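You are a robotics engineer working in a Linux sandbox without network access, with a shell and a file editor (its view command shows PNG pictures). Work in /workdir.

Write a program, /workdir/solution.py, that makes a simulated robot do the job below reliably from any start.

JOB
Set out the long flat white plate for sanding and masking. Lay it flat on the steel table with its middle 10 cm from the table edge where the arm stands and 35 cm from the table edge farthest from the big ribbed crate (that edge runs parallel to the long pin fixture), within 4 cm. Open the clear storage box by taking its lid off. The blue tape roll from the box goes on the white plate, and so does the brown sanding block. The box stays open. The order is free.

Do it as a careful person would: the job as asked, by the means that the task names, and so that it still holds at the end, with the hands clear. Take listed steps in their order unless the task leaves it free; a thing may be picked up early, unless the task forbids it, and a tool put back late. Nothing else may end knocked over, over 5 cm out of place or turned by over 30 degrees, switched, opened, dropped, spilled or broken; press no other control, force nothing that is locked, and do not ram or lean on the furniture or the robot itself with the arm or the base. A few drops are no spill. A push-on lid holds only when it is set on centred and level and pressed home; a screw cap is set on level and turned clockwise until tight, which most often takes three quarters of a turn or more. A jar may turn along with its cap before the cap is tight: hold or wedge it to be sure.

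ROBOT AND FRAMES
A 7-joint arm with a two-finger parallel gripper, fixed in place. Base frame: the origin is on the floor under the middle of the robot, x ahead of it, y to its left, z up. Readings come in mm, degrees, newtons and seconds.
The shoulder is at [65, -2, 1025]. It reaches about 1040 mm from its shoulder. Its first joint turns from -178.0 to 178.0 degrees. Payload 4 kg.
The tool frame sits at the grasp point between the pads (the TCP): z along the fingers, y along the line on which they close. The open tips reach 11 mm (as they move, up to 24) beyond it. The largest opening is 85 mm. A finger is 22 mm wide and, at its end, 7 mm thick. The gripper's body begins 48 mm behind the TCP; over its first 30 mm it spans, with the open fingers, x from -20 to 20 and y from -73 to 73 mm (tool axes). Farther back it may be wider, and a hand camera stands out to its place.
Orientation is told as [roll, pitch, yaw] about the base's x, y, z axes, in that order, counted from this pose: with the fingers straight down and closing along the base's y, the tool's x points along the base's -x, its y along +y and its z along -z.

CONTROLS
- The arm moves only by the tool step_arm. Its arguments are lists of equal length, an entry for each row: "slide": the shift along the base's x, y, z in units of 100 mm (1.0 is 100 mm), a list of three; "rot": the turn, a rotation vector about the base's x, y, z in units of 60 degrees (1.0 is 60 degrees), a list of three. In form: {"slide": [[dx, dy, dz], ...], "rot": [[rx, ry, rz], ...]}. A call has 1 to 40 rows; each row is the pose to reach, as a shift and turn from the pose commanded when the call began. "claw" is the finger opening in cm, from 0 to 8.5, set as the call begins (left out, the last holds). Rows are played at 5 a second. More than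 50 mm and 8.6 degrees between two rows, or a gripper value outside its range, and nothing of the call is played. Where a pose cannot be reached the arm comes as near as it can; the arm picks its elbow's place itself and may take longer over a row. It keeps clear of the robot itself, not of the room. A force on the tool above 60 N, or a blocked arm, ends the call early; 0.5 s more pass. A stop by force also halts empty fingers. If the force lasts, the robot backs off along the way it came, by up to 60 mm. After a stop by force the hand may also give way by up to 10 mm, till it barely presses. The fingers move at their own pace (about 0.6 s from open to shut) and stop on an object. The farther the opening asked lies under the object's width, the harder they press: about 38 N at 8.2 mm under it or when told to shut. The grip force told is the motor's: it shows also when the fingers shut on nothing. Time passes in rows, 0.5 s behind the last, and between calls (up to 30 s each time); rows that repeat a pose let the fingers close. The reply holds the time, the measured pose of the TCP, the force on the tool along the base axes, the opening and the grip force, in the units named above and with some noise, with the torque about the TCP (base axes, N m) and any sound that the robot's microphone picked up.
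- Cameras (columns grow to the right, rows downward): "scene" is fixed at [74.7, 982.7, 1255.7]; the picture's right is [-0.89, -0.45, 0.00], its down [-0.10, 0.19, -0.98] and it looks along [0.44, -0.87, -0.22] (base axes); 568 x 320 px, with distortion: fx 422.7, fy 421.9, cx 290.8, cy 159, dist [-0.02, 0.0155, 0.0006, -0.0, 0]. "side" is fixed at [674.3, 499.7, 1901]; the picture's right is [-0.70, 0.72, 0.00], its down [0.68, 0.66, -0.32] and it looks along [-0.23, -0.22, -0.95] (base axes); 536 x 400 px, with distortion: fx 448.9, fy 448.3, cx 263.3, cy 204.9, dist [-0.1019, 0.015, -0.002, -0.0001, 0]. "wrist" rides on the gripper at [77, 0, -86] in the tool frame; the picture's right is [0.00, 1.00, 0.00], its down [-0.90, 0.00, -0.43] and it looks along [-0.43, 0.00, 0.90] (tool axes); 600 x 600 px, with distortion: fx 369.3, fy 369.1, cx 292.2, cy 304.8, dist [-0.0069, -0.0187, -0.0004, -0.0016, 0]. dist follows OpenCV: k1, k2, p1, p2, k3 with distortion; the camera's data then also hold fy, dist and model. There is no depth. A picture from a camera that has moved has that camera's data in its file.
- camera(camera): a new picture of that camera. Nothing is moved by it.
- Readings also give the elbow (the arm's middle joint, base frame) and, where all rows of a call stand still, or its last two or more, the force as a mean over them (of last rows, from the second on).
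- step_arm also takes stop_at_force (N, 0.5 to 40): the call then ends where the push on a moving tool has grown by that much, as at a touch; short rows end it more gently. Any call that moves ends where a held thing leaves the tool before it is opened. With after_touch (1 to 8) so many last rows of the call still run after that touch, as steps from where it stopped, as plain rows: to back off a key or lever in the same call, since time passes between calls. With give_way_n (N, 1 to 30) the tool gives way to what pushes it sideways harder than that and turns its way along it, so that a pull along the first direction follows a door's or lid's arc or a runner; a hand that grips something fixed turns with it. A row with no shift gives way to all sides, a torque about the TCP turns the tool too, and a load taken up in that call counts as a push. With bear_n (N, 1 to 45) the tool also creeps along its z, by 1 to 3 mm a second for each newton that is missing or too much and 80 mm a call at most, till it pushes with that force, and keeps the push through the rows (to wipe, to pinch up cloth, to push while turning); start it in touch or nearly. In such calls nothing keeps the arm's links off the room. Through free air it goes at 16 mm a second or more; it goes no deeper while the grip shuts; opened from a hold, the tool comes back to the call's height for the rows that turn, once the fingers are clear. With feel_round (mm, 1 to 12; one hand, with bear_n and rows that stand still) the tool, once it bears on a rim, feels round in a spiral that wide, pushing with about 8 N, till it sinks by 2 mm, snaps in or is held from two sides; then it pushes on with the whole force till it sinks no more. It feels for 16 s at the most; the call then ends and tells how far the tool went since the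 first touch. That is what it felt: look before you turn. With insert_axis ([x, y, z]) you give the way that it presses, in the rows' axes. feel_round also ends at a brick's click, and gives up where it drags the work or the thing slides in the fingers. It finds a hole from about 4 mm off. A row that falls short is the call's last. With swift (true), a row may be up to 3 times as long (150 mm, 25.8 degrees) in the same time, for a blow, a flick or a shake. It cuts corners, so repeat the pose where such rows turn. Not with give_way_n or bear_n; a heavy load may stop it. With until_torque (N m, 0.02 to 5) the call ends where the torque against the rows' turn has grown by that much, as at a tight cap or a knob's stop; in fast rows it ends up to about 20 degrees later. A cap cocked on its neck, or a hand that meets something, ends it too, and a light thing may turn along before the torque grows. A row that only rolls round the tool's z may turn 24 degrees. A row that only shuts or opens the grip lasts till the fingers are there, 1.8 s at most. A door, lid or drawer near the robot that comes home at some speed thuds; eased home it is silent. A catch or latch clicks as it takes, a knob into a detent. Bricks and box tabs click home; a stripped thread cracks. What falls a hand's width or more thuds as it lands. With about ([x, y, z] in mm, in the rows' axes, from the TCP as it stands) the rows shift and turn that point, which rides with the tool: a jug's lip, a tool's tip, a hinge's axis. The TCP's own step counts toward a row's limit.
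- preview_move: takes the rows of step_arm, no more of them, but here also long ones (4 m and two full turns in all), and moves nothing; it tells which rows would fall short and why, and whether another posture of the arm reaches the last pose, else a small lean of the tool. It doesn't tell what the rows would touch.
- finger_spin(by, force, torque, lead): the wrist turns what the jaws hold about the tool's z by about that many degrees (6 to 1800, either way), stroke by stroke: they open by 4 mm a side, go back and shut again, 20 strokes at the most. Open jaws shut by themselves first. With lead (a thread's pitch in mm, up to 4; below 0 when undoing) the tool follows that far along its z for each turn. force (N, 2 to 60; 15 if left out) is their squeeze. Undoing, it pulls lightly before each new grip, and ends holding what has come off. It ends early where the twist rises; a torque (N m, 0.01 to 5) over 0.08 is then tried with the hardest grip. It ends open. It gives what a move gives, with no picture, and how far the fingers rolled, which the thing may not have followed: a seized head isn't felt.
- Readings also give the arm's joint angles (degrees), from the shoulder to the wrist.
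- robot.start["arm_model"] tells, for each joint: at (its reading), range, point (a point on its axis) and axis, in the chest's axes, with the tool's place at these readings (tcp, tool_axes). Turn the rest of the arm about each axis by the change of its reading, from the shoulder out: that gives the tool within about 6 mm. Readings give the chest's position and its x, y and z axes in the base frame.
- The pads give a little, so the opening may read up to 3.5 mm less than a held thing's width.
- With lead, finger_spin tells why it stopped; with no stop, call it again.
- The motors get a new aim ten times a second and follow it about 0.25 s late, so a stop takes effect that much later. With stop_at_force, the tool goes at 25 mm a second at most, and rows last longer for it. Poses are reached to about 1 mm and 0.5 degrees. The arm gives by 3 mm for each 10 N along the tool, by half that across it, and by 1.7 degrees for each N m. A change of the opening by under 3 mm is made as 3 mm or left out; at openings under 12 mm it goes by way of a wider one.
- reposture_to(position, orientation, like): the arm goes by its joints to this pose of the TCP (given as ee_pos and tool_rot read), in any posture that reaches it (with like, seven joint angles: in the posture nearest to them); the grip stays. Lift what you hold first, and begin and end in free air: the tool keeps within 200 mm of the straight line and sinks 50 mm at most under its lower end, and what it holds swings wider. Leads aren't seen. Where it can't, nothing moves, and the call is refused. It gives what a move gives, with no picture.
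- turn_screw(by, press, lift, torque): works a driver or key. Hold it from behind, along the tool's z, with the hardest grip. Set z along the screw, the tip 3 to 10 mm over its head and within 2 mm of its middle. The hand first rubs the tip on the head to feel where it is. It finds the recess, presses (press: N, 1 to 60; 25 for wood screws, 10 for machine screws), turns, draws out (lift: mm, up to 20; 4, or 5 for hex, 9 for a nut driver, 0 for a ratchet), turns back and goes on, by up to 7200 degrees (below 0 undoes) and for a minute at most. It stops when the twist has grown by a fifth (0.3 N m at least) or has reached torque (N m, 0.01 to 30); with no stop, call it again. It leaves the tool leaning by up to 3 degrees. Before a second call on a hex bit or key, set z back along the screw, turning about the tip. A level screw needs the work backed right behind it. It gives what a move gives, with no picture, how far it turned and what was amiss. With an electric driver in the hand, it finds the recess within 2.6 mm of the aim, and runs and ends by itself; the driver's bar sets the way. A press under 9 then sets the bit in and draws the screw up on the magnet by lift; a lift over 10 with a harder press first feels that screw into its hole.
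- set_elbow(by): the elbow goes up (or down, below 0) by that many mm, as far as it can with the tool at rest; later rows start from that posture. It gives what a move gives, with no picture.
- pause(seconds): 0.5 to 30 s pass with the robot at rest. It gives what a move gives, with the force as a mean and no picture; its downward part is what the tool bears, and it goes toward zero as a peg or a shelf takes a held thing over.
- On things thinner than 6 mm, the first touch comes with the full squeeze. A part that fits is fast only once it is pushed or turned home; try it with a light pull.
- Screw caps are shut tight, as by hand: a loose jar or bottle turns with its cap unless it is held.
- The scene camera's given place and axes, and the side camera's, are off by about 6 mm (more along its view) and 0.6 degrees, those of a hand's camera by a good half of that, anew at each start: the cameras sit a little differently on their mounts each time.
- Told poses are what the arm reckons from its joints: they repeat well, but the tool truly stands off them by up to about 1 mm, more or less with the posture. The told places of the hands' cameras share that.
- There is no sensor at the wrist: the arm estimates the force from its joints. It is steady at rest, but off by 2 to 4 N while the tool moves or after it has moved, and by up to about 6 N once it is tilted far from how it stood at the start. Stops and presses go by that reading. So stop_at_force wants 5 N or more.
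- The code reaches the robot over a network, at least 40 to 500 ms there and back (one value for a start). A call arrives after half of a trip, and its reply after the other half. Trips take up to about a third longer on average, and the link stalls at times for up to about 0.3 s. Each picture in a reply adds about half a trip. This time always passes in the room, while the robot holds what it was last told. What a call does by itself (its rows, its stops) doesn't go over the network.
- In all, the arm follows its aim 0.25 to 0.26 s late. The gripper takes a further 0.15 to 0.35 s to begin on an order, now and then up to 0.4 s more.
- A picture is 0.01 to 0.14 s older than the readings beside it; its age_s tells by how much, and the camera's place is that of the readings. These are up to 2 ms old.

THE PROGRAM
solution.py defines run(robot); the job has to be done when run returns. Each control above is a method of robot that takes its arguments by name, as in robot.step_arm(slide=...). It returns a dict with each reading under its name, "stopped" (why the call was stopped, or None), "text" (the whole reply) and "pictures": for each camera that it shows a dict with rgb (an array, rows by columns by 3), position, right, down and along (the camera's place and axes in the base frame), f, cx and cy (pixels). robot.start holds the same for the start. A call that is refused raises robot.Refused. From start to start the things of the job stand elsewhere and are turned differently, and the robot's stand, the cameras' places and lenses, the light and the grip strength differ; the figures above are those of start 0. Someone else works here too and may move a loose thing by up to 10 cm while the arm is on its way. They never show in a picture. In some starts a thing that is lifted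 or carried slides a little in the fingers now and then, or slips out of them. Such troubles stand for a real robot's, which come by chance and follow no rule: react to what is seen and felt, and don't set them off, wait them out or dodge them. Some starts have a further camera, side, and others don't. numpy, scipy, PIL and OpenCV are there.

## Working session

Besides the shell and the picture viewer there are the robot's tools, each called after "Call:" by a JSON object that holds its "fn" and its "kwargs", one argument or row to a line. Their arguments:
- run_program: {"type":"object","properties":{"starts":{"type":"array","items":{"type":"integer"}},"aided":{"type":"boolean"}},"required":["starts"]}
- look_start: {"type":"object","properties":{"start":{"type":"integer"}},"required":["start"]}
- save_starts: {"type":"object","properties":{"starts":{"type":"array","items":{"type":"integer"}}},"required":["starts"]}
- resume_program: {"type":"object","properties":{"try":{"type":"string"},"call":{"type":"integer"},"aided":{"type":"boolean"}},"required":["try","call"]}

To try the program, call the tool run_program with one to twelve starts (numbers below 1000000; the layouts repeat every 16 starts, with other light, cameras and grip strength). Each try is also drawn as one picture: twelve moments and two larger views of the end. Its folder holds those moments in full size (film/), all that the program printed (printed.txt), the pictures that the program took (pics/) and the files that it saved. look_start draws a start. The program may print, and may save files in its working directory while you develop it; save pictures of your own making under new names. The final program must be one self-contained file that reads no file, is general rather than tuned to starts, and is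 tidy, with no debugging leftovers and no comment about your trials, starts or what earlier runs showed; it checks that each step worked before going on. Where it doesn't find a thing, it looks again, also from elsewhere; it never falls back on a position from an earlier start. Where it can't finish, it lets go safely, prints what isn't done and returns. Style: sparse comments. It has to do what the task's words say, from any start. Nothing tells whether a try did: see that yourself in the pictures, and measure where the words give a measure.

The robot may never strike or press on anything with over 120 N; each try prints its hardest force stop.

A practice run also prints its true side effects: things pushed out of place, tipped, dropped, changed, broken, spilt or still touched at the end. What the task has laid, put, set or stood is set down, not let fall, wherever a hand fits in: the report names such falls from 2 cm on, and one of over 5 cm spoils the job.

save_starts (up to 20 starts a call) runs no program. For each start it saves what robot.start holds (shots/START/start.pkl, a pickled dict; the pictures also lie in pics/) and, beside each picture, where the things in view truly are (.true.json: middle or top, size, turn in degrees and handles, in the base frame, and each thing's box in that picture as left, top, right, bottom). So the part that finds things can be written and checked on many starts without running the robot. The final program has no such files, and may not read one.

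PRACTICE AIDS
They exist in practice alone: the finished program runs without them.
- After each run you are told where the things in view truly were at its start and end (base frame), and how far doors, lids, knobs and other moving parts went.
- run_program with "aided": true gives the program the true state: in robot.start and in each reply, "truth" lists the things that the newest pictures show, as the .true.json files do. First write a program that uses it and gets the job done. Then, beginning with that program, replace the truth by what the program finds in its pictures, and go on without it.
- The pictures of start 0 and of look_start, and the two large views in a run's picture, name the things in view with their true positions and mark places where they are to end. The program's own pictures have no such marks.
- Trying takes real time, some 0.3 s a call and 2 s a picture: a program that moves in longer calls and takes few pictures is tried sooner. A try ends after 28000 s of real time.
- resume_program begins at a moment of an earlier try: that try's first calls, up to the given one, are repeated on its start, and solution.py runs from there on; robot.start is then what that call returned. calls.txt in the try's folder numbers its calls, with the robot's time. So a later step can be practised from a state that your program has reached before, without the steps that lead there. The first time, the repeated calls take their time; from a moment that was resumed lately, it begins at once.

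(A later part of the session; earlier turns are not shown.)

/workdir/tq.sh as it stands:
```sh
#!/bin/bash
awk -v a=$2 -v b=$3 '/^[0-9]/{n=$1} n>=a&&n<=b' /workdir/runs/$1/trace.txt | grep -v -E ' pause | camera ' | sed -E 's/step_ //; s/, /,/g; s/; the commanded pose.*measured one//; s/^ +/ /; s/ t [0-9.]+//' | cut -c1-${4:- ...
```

```bash
cd /workdir && ./tq.sh 016_start27 42 113 260 | head -70
```

```text
44 lift_lid:965 6 [549.6,69.3,1102.5] [54,0,-84] F [0.6,-0.8,0.5] w 50.4 q [-20,-3,-28,124,10,5,77]  
45 lift_lid:966 17 [549.3,69.2,1038.7] [54,0,-84] F [0.6,0.1,0.6] w 50.4 q [-114,-9,-112,131,49,-14,39]  
46 lift_lid:969 14 [590.8,73.4,1038.2] [54,0,-84] F [-0.8,-0.5,2.7] w 50.4 q [-127,-15,-123,125,59,-17,27] TOUCH 
47 lift_lid:974 3 [582.2,73.6,1036.4] [54,0,-84] F [0.5,-0.3,-0.3] w 50.4 q [-125,-14,-122,126,59,-16,28]  
48 lift_lid:976 3 [581.3,73.2,1035.4] [54,0,-84] F [-3.2,-1.5,0.8] w 28.9 q [-124,-14,-120,127,57,-17,30]  
49 lift_lid:977 30 [620.5,77.5,1160.2] [54,0,-84] F [0.5,-0.6,0.0] w 16.9 q [-109,-10,-105,105,140,-22,-55]  [('heard','pop')]
 TRUE storage box lid (715.0,88.0,1088.0) -174.0 37
50 lift_lid:985 12 [568.7,72.1,1205.9] [54,0,-84] F [1.5,-0.4,-0.8] w 16.9 q [-78,-20,-63,105,129,-38,-47]  
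 TRUE storage box lid (663.0,82.0,1132.0) -174.0 38
51 lift_lid:987 8 [568.8,72.0,1286.1] [54,0,-84] F [0.8,0.0,-0.3] w 16.9 q [-81,-21,-59,91,134,-53,-55]  
 TRUE storage box lid (663.0,81.0,1212.0) -174.0 38
REFUSED lift_lid:988 reposture_to it found no way there; nothing moved
52 let_go:1054 36 [569.7,71.3,1154.9] [56,0,-84] F [0.0,0.2,2.9] w 16.9 q [-79,-16,-69,114,119,-26,-36] TOUCH 
 TRUE storage box lid (669.0,81.0,1088.0) -174.0 34
53 let_go:1055 3 [569.0,72.5,1153.0] [54,0,-84] F [-0.1,0.2,-1.2] w 45.2 q [-81,-18,-70,113,122,-29,-38]  
 TRUE storage box lid (665.0,81.0,1081.0) -174.0 29
54 let_go:1057 7 [532.6,68.9,1179.2] [54,0,-84] F [0.3,0.7,0.3] w 45.2 q [-82,-31,-54,114,112,-50,-31]  
 TRUE storage box lid (665.0,81.0,1026.0) -174.0 0
55 stand_off:1042 1 [532.4,68.5,1210.1] [54,0,-84] F [0.4,-0.2,-0.3] w 85.3 q [-82,-31,-51,108,116,-54,-36]  
56 stand_off:1043 repos 0 [534.8,68.4,1300.2] [0,24,-172] F [0.2,-0.3,0.4] w 85.3 q [7,10,-2,53,0,93,0]  
57 seek:758 2 [587.8,71.2,1318.5] [0,26,-172] F [-0.4,0.2,0.6] w 85.3 q [9,19,4,37,-2,98,1]  
 FIND lid 1 665,80,1035 a96 s0 b0 q0.95 err -0,-1,0 tilt 0 1.6s
60 lift_lid:961 repos 0 [521.5,65.6,1210.1] [54,0,-84] F [0.0,-1.3,0.3] w 85.3 q [-2,-13,-9,110,-2,28,89]  
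63 lift_lid:965 6 [521.4,65.5,1102.8] [54,0,-84] F [0.0,-0.4,1.1] w 49.9 q [-7,-8,-15,127,3,6,84]  
64 lift_lid:966 17 [522.7,65.2,1038.5] [54,0,-84] F [1.2,0.1,0.4] w 49.9 q [-39,1,-49,135,-23,-11,112]  
65 lift_lid:969 14 [575.4,71.0,1037.8] [54,0,-84] F [0.7,-0.3,-0.2] w 49.9 q [-25,10,-38,128,-42,-13,132]  
 TRUE storage box lid (672.0,82.0,1026.0) -174.0 0
66 lift_lid:974 8 [553.5,69.0,1036.7] [54,0,-84] F [0.9,-0.8,-0.7] w 49.9 q [-29,7,-42,131,-37,-13,126]  
67 lift_lid:976 3 [554.0,69.4,1037.3] [54,0,-84] F [1.8,-1.1,1.8] w 24.4 q [-29,7,-42,131,-37,-14,126]  
68 lift_lid:977 30 [557.2,69.4,1080.6] [55,0,-84] F [0.9,-0.4,-0.9] w 20.8 q [-18,0,-27,126,-72,-3,160]  [('out of reach,approached as far as the arm can','row 15 (row 15: joint 7 at its end (1 is at the shoulder); short by 7.0 mm and 1.0 degrees)')]
 TRUE storage box lid (676.0,83.0,1048.0) -174.0 11
69 let_go:1054 36 [558.0,69.7,1038.5] [55,0,-84] F [0.3,-1.0,1.3] w 21.3 q [-30,8,-42,131,-35,-14,125] TOUCH 
 TRUE storage box lid (681.0,84.0,1026.0) -174.0 0
70 let_go:1055 3 [557.8,68.7,1038.9] [54,0,-84] F [0.4,-0.9,0.9] w 49.1 q [-29,7,-42,130,-36,-13,126]  
71 let_go:1057 7 [521.4,65.2,1064.4] [54,0,-84] F [0.4,-1.7,0.3] w 49.1 q [-22,-4,-30,132,-2,-4,90]  
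72 stand_off:1042 6 [520.9,64.7,1210.5] [54,0,-84] F [1.3,-0.8,-0.4] w 85.3 q [-3,-13,-9,111,-3,28,91]  
73 stand_off:1043 repos 0 [535.4,66.5,1300.0] [0,24,-172] F [1.4,0.9,-0.3] w 85.3 q [9,10,2,52,-1,93,1]  
74 seek:758 2 [576.7,69.4,1319.2] [0,26,-172] F [0.2,0.2,0.7] w 85.3 q [9,17,3,41,-1,97,1]  
 FIND lid 1 688,85,1033 a96 s0 b0 q0.91 err 7,1,-2 tilt 0 1.8s
77 lift_lid:961 repos 0 [545.5,68.4,1210.6] [54,0,-84] F [0.7,-0.6,-0.9] w 85.3 q [-4,-10,-11,108,-1,28,89]  
80 lift_lid:965 6 [545.2,69.6,1102.5] [54,0,-83] F [1.1,-0.3,-0.2] w 50.4 q [-9,-4,-17,125,6,5,82]  
81 lift_lid:966 17 [545.2,68.1,1038.4] [54,0,-84] F [1.0,-1.1,1.3] w 50.4 q [-118,-7,-118,132,42,-13,47]  
82 lift_lid:969 14 [585.0,73.8,1037.6] [54,0,-84] F [0.1,-0.3,-1.3] w 50.4 q [-131,-12,-130,126,56,-14,32] TOUCH 
83 lift_lid:974 3 [576.8,71.7,1036.9] [54,0,-84] F [0.8,-0.4,0.4] w 50.4 q [-128,-12,-126,127,52,-15,36]  
84 lift_lid:976 3 [575.1,71.1,1039.3] [55,0,-84] F [-6.9,0.3,2.1] w 31.2 q [-126,-12,-124,128,50,-16,38]  
 TRUE storage box lid (682.0,84.0,1030.0) -174.0 2
85 lift_lid:977 30 [615.5,77.5,1156.7] [54,0,-84] F [-0.4,-0.5,1.4] w 16.9 q [-114,-7,-114,106,151,-19,-63]  
 TRUE storage box lid (703.0,88.0,1092.0) -174.0 36
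86 lift_lid:985 13 [564.1,71.8,1205.9] [53,0,-84] F [0.9,-0.2,-1.1] w 16.4 q [-56,-11,-53,105,153,-30,-67]  
 TRUE storage box lid (650.0,82.0,1137.0) -174.0 39
87 lift_lid:989 25 [557.3,121.0,1206.4] [53,0,-84] F [1.0,-1.0,-1.1] w 16.4 q [-53,-11,-60,104,169,-28,-89]  [('out of reach,approached as far as the arm can',"row 4 (row 4: the arm would meet the robot's body; short by 9.0 mm and 0.0 degrees)")]
 TRUE storage box lid (643.0,130.0,1137.0) -175.0 39
88 let_go:1054 36 [558.1,121.4,1164.5] [55,0,-84] F [0.3,-1.4,1.7] w 16.4 q [-57,-10,-66,112,170,-18,-90] TOUCH 
 TRUE storage box lid (646.0,131.0,1098.0) -174.0 37
89 let_go:1055 3 [557.2,120.9,1163.8] [54,0,-84] F [0.8,-0.7,-0.7] w 44.5 q [-58,-10,-67,111,170,-20,-90]  
 TRUE storage box lid (642.0,130.0,1090.0) -173.0 34
90 let_go:1057 7 [520.9,118.0,1191.0] [54,0,-84] F [1.1,0.6,0.3] w 44.5 q [-40,-16,-47,111,164,-27,-85]  
 TRUE storage box lid (633.0,129.0,1032.0) -173.0 3
91 stand_off:1042 1 [520.8,118.0,1210.3] [54,0,-84] F [-0.3,-0.9,0.4] w 85.3 q [-39,-16,-44,108,165,-30,-86]  
92 stand_off:1043 repos 0 [525.1,119.4,1299.8] [0,24,-166] F [-0.9,-0.2,0.3] w 85.3 q [19,10,7,53,-2,93,1]  
93 seek:758 2 [576.1,110.9,1319.1] [0,26,-168] F [0.0,0.2,0.0] w 85.3 q [16,18,8,39,-4,98,2]  
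 FIND lid 1 632,130,1041 a97 s-2 b-3 q0.90 err -1,0,1 tilt 1 3.5s
96 seek:764 3 [524.8,24.6,1377.1] [0,30,-177] F [-0.1,0.2,0.8] w 85.3 q [10,10,11,39,-4,101,2]  
99 seek:764 6 [490.8,178.5,1376.8] [0,30,-158] F [1.1,-0.1,1.3] w 85.3 q [24,10,2,40,-1,100,0]  
 FIND lid 2 632,129,1042 a97 s-2 b-3 q0.91 err -1,-0,1 tilt 1 2.0s
102 lift_lid:961 repos 0 [488.9,112.2,1210.5] [57,-2,-83] F [1.1,-0.7,1.1] w 85.3 q [-4,-18,-20,115,12,26,72]  
105 lift_lid:965 6 [489.1,111.5,1102.2] [57,-2,-83] F [0.4,-0.5,1.1] w 49.9 q [-30,-14,-44,131,23,3,58]  
106 lift_lid:966 17 [488.9,112.8,1037.0] [57,-2,-84] F [0.6,-1.2,-0.1] w 49.9 q [-35,0,-61,140,-50,-23,129]  
107 lift_lid:969 14 [543.1,118.4,1039.9] [57,-2,-83] F [-1.3,-1.2,0.4] w 49.9 q [-30,11,-59,132,-58,-29,143]  
 TRUE storage box lid (641.0,130.0,1032.0) -173.0 3
```

```bash
cd /workdir && ls && wc -l src/*.py && cat src/a_head.py src/b_arm.py
```

```text
__pycache__
ds.py
ed.py
ev.py
exp.py
geo.py
kin.py
ks.py
lib0.py
mk.sh
mont.py
pics
plan_test.py
reach.py
runs
shots
sm.sh
solution.py
src
src_old
start0
summ.py
summ2.py
t1.py
t2.py
t3.py
t4.py
t5.py
t6.py
t7.py
t8.py
tq.sh
tr.sh
v
  134 src/a_head.py
   17 src/aided.py
  167 src/b_arm.py
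  347 src/c_eye.py
  434 src/d_job.py
   77 src/dev.py
 1176 total
"""Lay the white plate out, open the storage box, and put the tape roll and the sanding block on the plate.

Lengths are in mm and angles in degrees. A pose is [x, y, z, heading, lean, roll]: the heading points from
the fingers to the hand camera, the lean tips the fingers that way, and the roll tips them sideways.
"""
from dataclasses import dataclass, replace
from itertools import chain, islice, product

import cv2
import numpy as np
from scipy.ndimage import map_coordinates
from scipy.optimize import minimize
from scipy.spatial.transform import Rotation

TABLE_Z = 900.0
TABLE = (570.0, 960.0, 0.0)  # the part of the top that is free of fixtures
GOAL = (100.0, 350.0)  # from the near edge and from the edge farthest from the crate

PLATE = (460.0, 76.0, 6.0)
LID = (378.0, 224.0, 17.0)
BOX = (353.0, 207.0, 126.0)
TAPE = (74.0, 74.0, 24.0)
BLOCK = (110.0, 62.0, 30.0)
DISH = (150.0, 150.0, 42.0)
LID_TOP = TABLE_Z + 135
LID_OVERHANG = 11.0  # beyond the box's wall
NAMES = {TABLE: 'table', PLATE: 'plate', LID: 'lid', BOX: 'box', TAPE: 'tape roll', BLOCK: 'sanding block',
         DISH: 'dish'}

SHOULDER = np.array([60.0, 0.0, 1025.0])
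UPPER_ARM, FOREARM, HAND = 420.0, 314.0, 309.5
OPEN = 85.0
CLEAR_Z = LID_TOP + 65
UP = np.array([0.0, 0.0, 1.0])
FLIP = np.diag([1.0, -1.0, -1.0])
ZERO_ROTATION = np.diag([-1.0, 1.0, -1.0])


class Trouble(Exception):
    """A step did not work out."""


def wrap(angle, period=360.0):
    return (angle + period / 2) % period - period / 2


def direction(angle):
    return np.array([np.cos(np.radians(angle)), np.sin(np.radians(angle))])


def azimuth(point):
    return np.degrees(np.arctan2(point[1] - SHOULDER[1], point[0] - SHOULDER[0]))


def facing(angle, wanted, period=180.0):
    """The equivalent of an angle that lies nearest to the wanted one."""
    return wanted + wrap(angle - wanted, period)


@dataclass
class Thing:
    """A block or disc, placed by the middle of its top. Its length lies along the angle."""
    xy: np.ndarray
    top: float
    angle: float
    size: tuple
    slope: float = 0.0
    bank: float = 0.0

    @property
    def centre(self):
        return np.r_[self.xy, self.top]

    @property
    def frame(self):
        return Rotation.from_euler('ZYX', [self.angle, -self.slope, self.bank], degrees=True).as_matrix()

    @property
    def axes(self):
        return np.array([direction(self.angle), direction(self.angle + 90)])

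    @property
    def round(self):
        return self.size[0] == self.size[1]

    @property
    def level(self):
        return replace(self, slope=0.0, bank=0.0)

    @property
    def tilt(self):
        return np.hypot(self.slope, self.bank)

    @property
    def peak(self):
        return self.top + np.abs(self.frame[2, :2]) @ self.size[:2] / 2

    @property
    def bottom(self):
        return self.top - self.size[2]

    def local(self, points):
        return (np.asarray(points)[..., :2] - self.xy) @ self.axes.T

    def world(self, points):
        return np.asarray(points) @ self.axes + self.xy

    def distance(self, points):
        """Horizontal distance from the outline, below 0 inside it."""
        local = self.local(points)
        if self.round:
            return np.linalg.norm(local, axis=-1) - self.size[0] / 2
        beyond = np.abs(local) - np.array(self.size[:2]) / 2
        return np.linalg.norm(np.maximum(beyond, 0), axis=-1) + np.minimum(beyond.max(axis=-1), 0)

    def height(self, points):
        """The height of the top's plane above points, within the heights that the top has."""
        normal = self.frame[:, 2]
        rise = -(np.asarray(points)[..., :2] - self.xy) @ normal[:2] / normal[2]
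        return np.minimum(self.top + rise, self.peak)

    def extent(self, axis):
        return np.abs(self.axes @ axis) @ self.size[:2] / 2

    def gap(self, other):
        """The least horizontal room between two things."""
        if other.round:
            return self.distance(other.xy) - other.size[0] / 2
        if self.round:
            return other.gap(self)
        return np.max([np.abs((self.xy - other.xy) @ axis) - self.extent(axis) - other.extent(axis)
                       for axis in (*self.axes, *other.axes)], axis=0)


def rotation(pose):
    return Rotation.from_euler('ZXY', [pose[3], pose[5], -pose[4]], degrees=True).as_matrix() @ FLIP


def as_pose(position, matrix):
    heading, roll, lean = Rotation.from_matrix(matrix @ FLIP).as_euler('ZXY', degrees=True)
    return np.r_[position, facing(heading, azimuth(position), 360), -lean, roll]


def tilted(pose, thing):
    """A pose that was planned for a level thing, tipped along with that thing."""
    tip = thing.frame @ thing.level.frame.T
    return as_pose(thing.centre + tip @ (pose[:3] - thing.centre), tip @ rotation(pose))


def shifted(pose, offset):
    return np.r_[pose[:3] + offset, pose[3:]]


def at_height(pose, z):
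    return np.r_[pose[:2], z, pose[3:]]


def tip_length(opening):
    return np.interp(opening, [0, 20, 40, 60, 76, 85], [24.2, 23.8, 22, 18.5, 14.5, 11])


def tip_drop(opening, lean):
    """How far the fingertips reach below the TCP."""
    along, across = direction(lean)
    return tip_length(opening) * along + 11 * abs(across)


def hand_points(pose, opening):
    """The corners of the fingers, their links, the gripper's body and its camera."""
    half, tip = opening / 2, tip_length(opening)
    corners = [(x, side * y, z) for side in (-1, 1) for width, y, z in (
        (11, half + 9, tip), (11, half + 15, tip - 12), (15, half + 30, tip - 44), (20, 73, -60))
        for x in (-width, width)]
    corners += [(x, y, z) for y in (-25, 25) for x, z in ((60, -84), (97, -84), (-45, -100))]
    return pose[:3] + np.array(corners) @ rotation(pose).T


def reachable(pose):
    """Whether the arm gets there with its elbow up and some range to spare."""
    fingers = rotation(pose)[:, 2]
    wrist = pose[:3] - HAND * fingers - SHOULDER
    span = np.linalg.norm(wrist)
    if not 255 < span < 722 or np.hypot(*wrist[:2]) < 130 or abs(pose[3] - azimuth(pose)) > 150:
        return False
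    line = wrist / span
    rise = UP - line * line[2]
    along = (UPPER_ARM ** 2 - FOREARM ** 2 + span ** 2) / (2 * span)
    elbow = line * along + rise / np.linalg.norm(rise) * np.sqrt(UPPER_ARM ** 2 - along ** 2)
    return (wrist - elbow) @ fingers / FOREARM > np.cos(np.radians(111))


def raised(pose, z):
    """The pose at a height of z or more, moved radially if that brings it within reach."""
    high = at_height(pose, max(z, pose[2]))
    outward = np.r_[direction(azimuth(pose)), 0]
    options = (shifted(high, outward * shift) for shift in sorted(range(-200, 201, 10), key=abs))
    return next(filter(reachable, options), high)


def viewpoint(target, distance, heading=None):
    """A pose whose camera sees the target above the fingers, as steeply as reach allows."""
    heading = azimuth(target) if heading is None else heading
    for scale in (1, 0.85, 0.7):
        for lean in sorted(range(-10, 70, 4), key=lambda value: abs(value - 20)):
            pose = np.array([0, 0, 0, heading, lean, 0], float)
            pose[:3] = target - rotation(pose) @ (CAMERA_PLACE + CAMERA_AIM * distance * scale)
            if reachable(pose):
                return pose
    raise Trouble('no viewpoint within reach')


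CAMERA_PLACE = np.array([76.5, 0.0, -85.7])
CAMERA_AIM = np.array([-0.29, 0.0, 0.957])


class Arm:
    def __init__(self, robot):
        self.robot = robot
        self.reading = robot.start

    @property
    def pose(self):
        matrix = Rotation.from_euler('xyz', self.reading['tool_rot'], degrees=True).as_matrix() @ ZERO_ROTATION
        return as_pose(np.array(self.reading['ee_pos'], float), matrix)

    @property
    def opening(self):
        return self.reading['grip_width']

    @property
    def twisted(self):
        joints = self.reading['joint angles']
        return abs(joints[0] - azimuth(self.pose)) > 85 or abs(joints[2]) > 85

    def call(self, control, **arguments):
        """Run a control. True if it ended at a touch that was asked for."""
        try:
            self.reading = control(**arguments)
        except self.robot.Refused as refusal:
            raise Trouble(f'a move was refused: {refusal}') from refusal
        reason = self.reading['stopped']
        if reason and 'as much as was asked' not in reason:
            raise Trouble(reason)
        return bool(reason)

    def play(self, poses, **options):
        start = self.pose
        turns = [Rotation.from_matrix(rotation(pose) @ rotation(start).T).as_rotvec(degrees=True) for pose in poses]
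        touched = self.call(self.robot.step_arm, slide=[((pose[:3] - start[:3]) / 100).tolist() for pose in poses],
                            rot=[(turn / 60).tolist() for turn in turns], **options)
        if not touched and np.linalg.norm(self.pose[:3] - poses[-1][:3]) > 12:
            raise Trouble('the arm fell short of a pose')
        return touched

    def follow(self, path, step=30.0, **options):
        """Go through poses at an even pace, with a gentle start and end."""
        path = np.array([self.pose, *path])
        changes = np.diff(path, axis=0)
        rows = np.maximum(np.linalg.norm(changes[:, :3], axis=1) / step, np.abs(changes[:, 3:]).sum(axis=1) / 5.5)
        marks = np.r_[0, np.cumsum(rows + 1e-6)]
        count = int(marks[-1]) + 1
        shares = np.arange(1, count + 1) / count
        if count > 3 and 'stop_at_force' not in options:
            shares = np.r_[0.3 / count, shares[:-1], 1 - 0.3 / count, 1]
        poses = np.array([np.interp(shares * marks[-1], marks, column) for column in path.T]).T
        return any(self.play(poses[first:first + 36], **options) for first in range(0, len(poses), 36))

    def move(self, goal, step=30.0, **options):
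        return self.follow([goal], step, **options)

    def feel(self, goal, force=6.0):
        """Go slowly toward a pose. True if something was touched on the way."""
        return self.move(goal, step=4.0, stop_at_force=force)

    def rise(self, height, step=15.0):
        self.move(shifted(self.pose, UP * height), step)

    def reposture(self, goal):
        """Go to a pose with the elbow up and the joints near the middle of their ranges."""
        bearing = azimuth(goal)
        angles = Rotation.from_matrix(rotation(goal) @ ZERO_ROTATION).as_euler('xyz', degrees=True)
        fingers_down = -np.degrees(np.arcsin(rotation(goal)[2, 2]))
        joints = [bearing, 15, 0, 80, 0, max(25, fingers_down), goal[3] - bearing]
        self.call(self.robot.reposture_to, position=goal[:3].tolist(), orientation=angles.tolist(), like=joints)

    def travel(self, goal):
        """Go to a pose by way of a height that clears what stands on the table."""
        if self.pose[2] < CLEAR_Z - 3:
            self.move(raised(self.pose, CLEAR_Z), 40)
        self.move(raised(goal, CLEAR_Z), 40)
        if goal[2] < CLEAR_Z:
            self.move(goal, 30)

    def grip(self, opening):
        self.play([self.pose] * 3, claw=opening / 10)

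    def picture(self):
        self.call(self.robot.pause, seconds=0.5)
        return self.robot.camera(camera='wrist')['pictures']['wrist']
```

```bash
cd /workdir && cat src/d_job.py
```

```text
SURVEY = ((480, 5, 1340, 32), (560, 30, 1330, 32), (560, 66, 1330, 32), (380, 35, 1270, 20))
WIDER_SURVEY = ((480, -25, 1340, 32), (620, 12, 1250, 48), (620, 48, 1250, 48), (420, 80, 1300, 24))
HOVER = 50.0
ATTEMPTS = 6


def polar_pose(radius, bearing, z, lean):
    return np.r_[SHOULDER[:2] + radius * direction(bearing), z, bearing, lean, 0]


def over(xy, z, heading, lean):
    """The pose with the TCP at a height and the fingertips above a point."""
    return np.r_[xy - direction(heading) * 11 * np.sin(np.radians(lean)), z, heading, lean, 0]


class LidGrip:
    """Poses that pinch the middle of a lid's long edge, one finger under its skirt and one on top."""

    def __init__(self, pitch, side):
        self.pitch, self.side = pitch, side
        self.depth = (LID_OVERHANG - 0.7) / np.cos(np.radians(pitch))

    def pose(self, tip, heading, opening):
        """The pose that puts the tip of the lower pad at a point, the fingers pointing along the heading."""
        pose = np.r_[tip, heading + 90 * self.side, 0, (self.pitch - 90) * self.side]
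        axes = rotation(pose)
        return shifted(pose, axes[:, 1] * self.side * opening / 2 - axes[:, 2] * tip_length(opening))

    def pinch(self, tilt):
        cosine, sine = direction(self.pitch - tilt)
        return (LID[2] + self.depth * sine) / cosine

    def hinged(self, edge, heading, tilt, hinge, opening=None):
        """The pose at the edge of a lid that is tilted about a hinge, given as (ahead, above) of that edge."""
        ahead = np.r_[direction(heading), 0]
        cosine, sine = direction(tilt)
        forward = hinge[0] * (1 - cosine) - hinge[1] * sine + self.depth * direction(self.pitch)[0]
        upward = hinge[1] * (1 - cosine) + hinge[0] * sine - self.depth * direction(self.pitch)[1]
        return self.pose(edge + ahead * forward + UP * upward, heading, opening or self.pinch(tilt))

    def ready(self, edge, heading):
        return self.pose(edge - np.r_[direction(heading) * 18, 12], heading, 50)

    def opening_arc(self, edge, heading):
        ahead = np.r_[direction(heading), 0]
        tilts = np.r_[0.3, 0.6, 1, 1.5, 2, 3, 4, 5, np.linspace(6, self.pitch, 22)]
        return [self.hinged(edge + ahead * 6 * tilt / self.pitch, heading, tilt, (LID[1] - 9, 8)) for tilt in tilts]

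    def laying_arc(self, edge, heading):
        ahead = np.r_[direction(heading), 0]
        return [self.hinged(edge + ahead * 20 * (1 - tilt / self.pitch), heading, tilt, (LID[1], 0), 45)
                for tilt in np.linspace(self.pitch - 4.5, 5.5, 14)]


def near_edge(lid):
    """The bottom middle of the long edge that faces the robot, and the heading from there across the lid."""
    heading = facing(lid.angle + 90, azimuth(lid.xy))
    return np.r_[lid.xy - direction(heading) * LID[1] / 2, lid.bottom], heading


def lid_grip(lid):
    edge, heading = near_edge(lid)
    for side, pitch in product((1, -1), (36, 39, 42, 45, 48)):
        grip = LidGrip(pitch, side)
        ready, top = (tilted(pose, lid) for pose in (grip.ready(edge, heading), grip.opening_arc(edge, heading)[-1]))
        if all(map(reachable, (ready, top, shifted(top, UP * 40)))):
            return grip
    raise Trouble('the lid is out of reach')


def box_under(lid):
    return Thing(lid.xy, TABLE_Z + BOX[2], lid.angle, BOX)


class Job:
    def __init__(self, robot):
        self.arm = Arm(robot)
        self.eye = Eye(self.arm)
        self.things = {}
        self.held = None
        self.set_down = set()
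        self.lid_moved = False

    # Looking

    def survey(self):
        """Find everything from high above."""
        self.arm.grip(OPEN)
        self.arm.reposture(polar_pose(*SURVEY[0]))
        views, missing = [], [TABLE, PLATE, LID, DISH, BLOCK]
        for places in (SURVEY, WIDER_SURVEY):
            views += self.eye.look(*(polar_pose(*place) for place in places))
            for size in list(missing):
                if self.note(find(size, views, searches=1 if size == BLOCK else 2)):
                    missing.remove(size)
            if not {TABLE, PLATE, LID} & set(missing):
                self.things[BOX] = box_under(self.things[LID])
                return
        raise Trouble(f'the {NAMES[missing[0]]} was not found')

    def note(self, thing):
        if thing:
            self.things[thing.size] = thing
        return thing

    def seek(self, size, distance):
        """Find a thing again: first where it was, then from two sides, then from all round."""
        near = self.things.get(size)
        aim = near or self.things.get(DISH if size == BLOCK else BOX, self.things[BOX])
        views = self.eye.look(viewpoint(aim.centre, distance))
        found = find(size, views, near)
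        if not found or found.tilt:
            near = found or near
            aim = near or aim
            aside = np.r_[direction(azimuth(aim.xy) + 90) * distance / 4, 0]
            views = self.eye.look(*(viewpoint(aim.centre + side * aside, distance + 60) for side in (-1, 1)))
            found = find(size, views, near)
        for places in (SURVEY, WIDER_SURVEY):
            if not found:
                views = self.eye.look(*(polar_pose(*place) for place in places))
                found = find(size, views) or find(size, views, near)
        if not found:
            raise Trouble(f'the {NAMES[size]} was not found')
        return self.note(found)

    # Room

    def others(self, *sizes):
        return [thing for size, thing in self.things.items() if size not in (TABLE, *sizes)]

    def hand_room(self, pose, *sizes):
        """The least room between the open hand and the things, but for those named."""
        points, room = hand_points(pose, OPEN), np.inf
        for thing in self.others(*sizes):
            beside = thing.distance(points)
            if thing.size in (BOX, DISH):
                beside = np.abs(beside)
            room = min(room, np.maximum(beside, points[:, 2] - thing.height(points)).min())
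        return room

    @property
    def goal(self):
        return self.things[TABLE].world([GOAL[0], -GOAL[1]])

    def plate_spot(self):
        """At the goal, clear of other things, and as nearly along the table's edge as room allows."""
        table = self.things[TABLE]
        shifts = np.array([(0, 0)] + [direction(angle) * size for angle in range(0, 360, 30) for size in (7, 14)])
        others = self.others(PLATE, *(size for size in (TAPE, BLOCK) if self.on_plate(self.things.get(size))))
        options = []
        for turn in range(-90, 90, 5):
            spots = Thing(self.goal + shifts, TABLE_Z + PLATE[2], table.angle + 90 + turn, PLATE)
            room = np.min([spots.gap(other) for other in others], axis=0)
            cost = 10 * np.maximum(0, 18 - room) + 1.5 * np.linalg.norm(shifts, axis=1) + abs(turn)
            best = cost.argmin()
            if room[best] > 4:
                options.append((cost[best], replace(spots, xy=spots.xy[best])))
        if not options:
            raise Trouble('there is no room for the plate')
        options.sort(key=lambda option: option[0])
        if self.lid_moved:
            return options[0][1]
        grip, chosen, lowest = lid_grip(self.things[LID].level), None, np.inf
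        for cost, spot in options:
            if cost < lowest:
                cost += 4 * max(0, 22 - self.lid_spot(spot, grip)[1])
                if cost < lowest:
                    chosen, lowest = spot, cost
        return chosen

    def lid_spot(self, plate, grip):
        """The roomiest place on the bare table where the hand can lay the lid, and how much room it has."""
        table, box = self.things[TABLE], self.things[BOX]
        places = table.world(list(product(range(130, 460, 10), range(-800, -120, 10))))
        depth, along = table.local(places).T
        others = [plate] + self.others(PLATE, LID)
        options = []
        for turn in range(0, 61, 10):
            heading = table.angle + turn
            lids = Thing(places, TABLE_Z + LID[2], heading + 90, LID)
            hands = Thing(places - direction(heading) * (LID[1] / 2 + 25), 0, heading, (50, 40, 0))
            deep, long = map(lids.extent, table.axes)
            room = np.min([depth - deep, TABLE[0] - depth - deep, 25 - (along + long) / 3, TABLE[1] + along - long,
                           lids.gap(box) - 18, *(lids.gap(other) for other in others),
                           *(hands.gap(other) - min(98, 1.5 * (other.top - TABLE_Z - 6)) for other in others)], axis=0)
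            worth = np.minimum(room, 45) - 0.1 * turn - 0.02 * box.distance(places)
            options += [(worth[i], room[i], replace(lids, xy=places[i])) for i in np.flatnonzero(room > 3)]
        for _, room, spot in sorted(options, key=lambda option: -option[0]):
            edge, heading = near_edge(spot)
            poses = [grip.hinged(edge, heading, tilt, (LID[1], 0)) for tilt in (0, grip.pitch)]
            if all(map(reachable, poses + [shifted(poses[1], UP * 160)])):
                return spot, room
        return None, 0

    def spot_on_plate(self, size):
        """A place on the plate that leaves its middle free, the tape to the left and the block to the right."""
        plate = self.things[PLATE]
        angle = facing(plate.angle, 90)
        spots = [Thing(plate.xy + direction(angle) * side * along, plate.top + size[2], angle, size)
                 for side in ((1, -1) if size == TAPE else (-1, 1)) for along in (size[0] / 2 + 20, 150, 20)]
        return max(spots, key=lambda spot: min(20, *(spot.gap(other) for other in self.others(PLATE, size))))

    def on_plate(self, thing):
        plate = self.things[PLATE]
        return bool(thing) and plate.distance(thing.xy) < -15 and abs(thing.bottom - plate.top) < 14

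    # Carrying the plate, the tape and the block

    def grasp(self, thing, spot):
        """The poses that take a thing by its middle and that set it on a spot."""
        bearing = azimuth(thing.xy)
        turns = range(0, 360, 15) if thing.round else (0, 180)
        there = azimuth(spot.xy) if thing.round else facing(spot.angle, azimuth(spot.xy) + 20)
        options = []
        for turn, lean in product(turns, range(-30, 41, 2)):
            height = tip_drop(OPEN, lean) + (0 if thing.size == PLATE else 0.4 * thing.size[2])
            take = tilted(over(thing.xy, thing.bottom + height, thing.angle + turn, lean), thing)
            options.append((abs(lean) + abs(take[3] - bearing - 10) / 6, take,
                            over(spot.xy, spot.bottom + height, there, lean)))
        best, lowest = None, np.inf
        for cost, take, put in sorted(options, key=lambda option: option[0]):
            if cost >= lowest:
                break
            if all(reachable(shifted(pose, UP * lift)) for pose, lift in ((take, 0), (take, 80), (put, 0), (put, 80))):
                room = min(self.hand_room(take, thing.size, *(size for size in (PLATE, LID) if self.bears(size, thing))), 16)
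                if cost + 3 * (16 - room) < lowest:
                    best, lowest = (take, put), cost + 3 * (16 - room)
        if best is None:
            raise Trouble(f'the {NAMES[thing.size]} is out of reach')
        return best

    def bears(self, size, thing):
        base = self.things[size]
        return base.distance(thing.xy) < 0 and base.top < thing.top

    def carrying_path(self, thing, spot, take, put):
        """Poses from one place to the other that keep the load a little above whatever is under it."""
        count = int(max(np.linalg.norm(put[:2] - take[:2]) / 20, abs(put[3] - take[3]) / 4)) + 2
        shares = np.linspace(0, 1, count)
        others = [other for other in self.others(thing.size) if thing.size != PLATE or not self.on_plate(other)]
        footprint = (max(thing.size[0], 151), 150, 0)
        floors = []
        for share in shares:
            load = Thing(take[:2] + share * (put - take)[:2], 0, take[3] + share * (put - take)[3], footprint)
            floors.append(max([spot.bottom] + [other.peak for other in others if load.gap(other) < 25]))
        floors[0] = max(floors[0], thing.bottom)
        bottoms = np.max(np.array(floors) - 14 * np.abs(np.subtract.outer(range(count), range(count))), axis=1) + 25
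        start = np.r_[take[:4], put[4:]]
        return [at_height(start + share * (put - start), put[2] - spot.bottom + bottom)
                for share, bottom in zip(shares, bottoms)]

    def close_in(self, thing, spot):
        """Hover over a thing until it is seen right under the fingers."""
        for _ in range(4):
            take, put = self.grasp(thing, spot)
            seen = find(thing.size, self.eye.look(shifted(take, thing.frame[:, 2] * HOVER)), thing)
            if not seen:
                break
            seen, shift = self.note(seen), np.linalg.norm(seen.centre - thing.centre)
            if shift < 7:
                if not thing.tilt and not seen.tilt and thing.round:
                    seen.angle = thing.angle
                return seen
            thing = seen
        raise Trouble(f'the {NAMES[thing.size]} is no longer where it was')

    def transfer(self, thing, spot):
        arm, name = self.arm, NAMES[thing.size]
        thing = self.close_in(thing, spot)
        take, put = self.grasp(thing, spot)
        normal = thing.frame[:, 2]
        arm.move(shifted(take, normal * (thing.size[2] * 0.6 + 16)))
        touched = arm.feel(shifted(take, normal * (-6 if thing.size == PLATE else 0)))
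        height = (arm.pose - take)[:3] @ normal
        if height > (3.5 if thing.size == PLATE else 6):
            raise Trouble(f'a finger landed on something beside the {name}')
        if thing.size == PLATE:  # the tips grow longer as they close
            growth = tip_length(PLATE[1]) - tip_length(OPEN)
            arm.move(shifted(arm.pose, normal * (growth - 0.3 if touched else 6)))
        seen = find(thing.size, self.eye.look(), thing, searches=0)
        if not seen or np.linalg.norm(seen.xy - thing.xy) > 12:
            raise Trouble(f'the {name} is no longer where it was')
        self.set_down.discard(thing.size)
        self.held = thing
        arm.grip(0)
        if abs(arm.opening - thing.size[1]) > 6:
            raise Trouble(f'the {name} is not between the fingers')
        path = self.carrying_path(thing, spot, take, put)
        arm.move(at_height(arm.pose, max(path[0][2], arm.pose[2] + 15)), step=10)
        arm.follow(path, step=22)
        arm.move(shifted(put, UP * 25), step=15)
        if not arm.feel(shifted(put, UP * -14)):
            raise Trouble(f'the {name} met nothing to rest on')
        arm.grip(OPEN)
        self.held = None
        self.note(spot)
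        self.set_down.add(thing.size)
        arm.rise(45)

    # The lid

    def lift_lid(self, lid):
        """Pinch the lid's near edge, swing it up about its far edge, and lay it on the table."""
        arm = self.arm
        grip = lid_grip(lid)
        spot, _ = self.lid_spot(self.things[PLATE], grip)
        if spot is None:
            raise Trouble('there is no room for the lid')
        edge, heading = near_edge(lid)
        ahead = np.r_[direction(heading), 0]
        ready = grip.ready(edge, heading)
        before = tilted(shifted(ready, ahead * -12), lid)
        arm.reposture(raised(before, 1210))
        seen = fit(lid, self.eye.look(), 3)
        if np.linalg.norm(seen.xy - lid.xy) > 12:
            raise Trouble('the lid is no longer where it was')
        arm.move(shifted(before, UP * 65), claw=5.0)
        if arm.feel(before, 8):
            raise Trouble('something is in front of the lid')
        start = tilted(ready, lid)
        if arm.feel(tilted(shifted(ready, ahead * 42), lid), 5):
            travel = np.linalg.norm((arm.pose - start)[:3])
            if travel < 22:
                raise Trouble('a finger did not get under the lid')
            edge = edge + ahead * (travel - 18 - LID_OVERHANG)
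        arm.move(tilted(grip.hinged(edge, heading, 0, (0, 0)), lid), step=4)
        self.held, self.lid_moved = lid, True
        arm.grip(0)
        arm.play([tilted(pose, lid) for pose in grip.opening_arc(edge, heading)])
        if abs(arm.opening - LID[2]) > 5:
            raise Trouble('the lid is not between the fingers')
        edge, heading = near_edge(spot)
        down = grip.hinged(edge - np.r_[direction(heading) * 15, 0], heading, grip.pitch, (LID[1], 0))
        high = down[2] + BOX[2] + 35
        free = at_height(shifted(arm.pose, ahead * 8), max(arm.pose[2] + 25, high - 10))
        back = np.r_[free[:3] - ahead * 60, facing(azimuth(ahead + SHOULDER) + 90 * grip.side, down[3], 360), down[4:]]
        arm.follow([free, at_height(back, high)], step=10)
        if arm.twisted:
            arm.rise(80)
            arm.reposture(arm.pose)
        arm.move(at_height(down, high), step=20)
        arm.move(shifted(down, UP * 30), step=20)
        arm.feel(down)
        self.lay_lid(grip, edge - np.r_[direction(heading) * 15, 0], heading)
        self.note(spot)

    def lay_lid(self, grip, edge, heading):
        """Let the lid's near edge down on the lower finger, then draw the finger out."""
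        arm = self.arm
        ahead = np.r_[direction(heading), 0]
        arm.grip(45)
        arm.play(grip.laying_arc(edge, heading))
        arm.feel(shifted(arm.pose, UP * -18), 5)
        arm.move(shifted(arm.pose, ahead * -30 + UP * 1.5), step=4)
        self.held = None
        arm.move(shifted(arm.pose, ahead * -15 + UP * 80))
        self.stand_off()

    def drag_lid(self, lid):
        raise Trouble('drag')

    def push_lid(self, lid):
        raise Trouble('push')

    # The steps: each looks first, and returns True if it finds nothing to do

    def lay_plate(self):
        plate = self.seek(PLATE, 330)
        if np.linalg.norm(plate.xy - self.goal) < 24 and plate.peak < TABLE_Z + PLATE[2] + 5:
            if PLATE in self.set_down or self.on_plate(self.things.get(TAPE)):
                self.note(replace(plate, top=TABLE_Z + PLATE[2]))
                return True
        return self.transfer(plate, self.plate_spot())

    def open_box(self):
        lid = self.seek(LID, 400)
        if lid.peak < TABLE_Z + 60:
            return lid.gap(self.things[PLATE]) > 0 or self.push_lid(lid)
        if not lid.tilt and abs(lid.top - LID_TOP) < 8:
            lid = self.note(replace(lid, top=LID_TOP))
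            if not self.lid_moved:
                self.note(box_under(lid))
        edge, _ = near_edge(lid)
        return self.lift_lid(lid) if self.things[BOX].distance(edge) > 2 else self.drag_lid(lid)

    def put_on_plate(self, size):
        thing = self.seek(size, 280)
        if size in self.set_down and self.on_plate(thing):
            return True
        return self.transfer(thing, self.spot_on_plate(size))

    def stand_off(self):
        """Open the hand, high up and in the arm's usual posture."""
        self.arm.move(raised(self.arm.pose, 1210), 40, claw=OPEN / 10)
        self.arm.reposture(polar_pose(480, azimuth(self.arm.pose), 1300, 24))

    def let_go(self):
        """Set down what is still held, and draw the hand back along its fingers."""
        arm = self.arm
        if self.held:
            if self.held.size != LID:
                self.held.xy = arm.pose[:2]
            else:
                self.held.xy = arm.pose[:2] + rotation(arm.pose)[:2, 2] * LID[1] / 1.6
            if arm.opening > 10:
                arm.feel(at_height(arm.pose, TABLE_Z))
                arm.grip(min(OPEN, arm.opening + 28))
            self.held = None
        arm.move(shifted(arm.pose, rotation(arm.pose)[:, 2] * -45), step=10)
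        self.stand_off()

    def achieve(self, step):
        """Repeat a step until it finds nothing to do. True if that was so at once."""
        for attempt in range(ATTEMPTS):
            try:
                if step():
                    return attempt == 0
            except Trouble as trouble:
                print(f'Trying again: {trouble}')
                self.let_go()
        raise Trouble('it did not work in several attempts')

    def run(self):
        steps = {'laying the plate out': self.lay_plate, 'opening the box': self.open_box,
                 'putting the tape roll on the plate': lambda: self.put_on_plate(TAPE),
                 'putting the sanding block on the plate': lambda: self.put_on_plate(BLOCK)}
        self.survey()
        for _ in range(3):
            if all([self.achieve(step) for step in steps.values()]):
                break


def run(robot):
    Job(robot).run()
```

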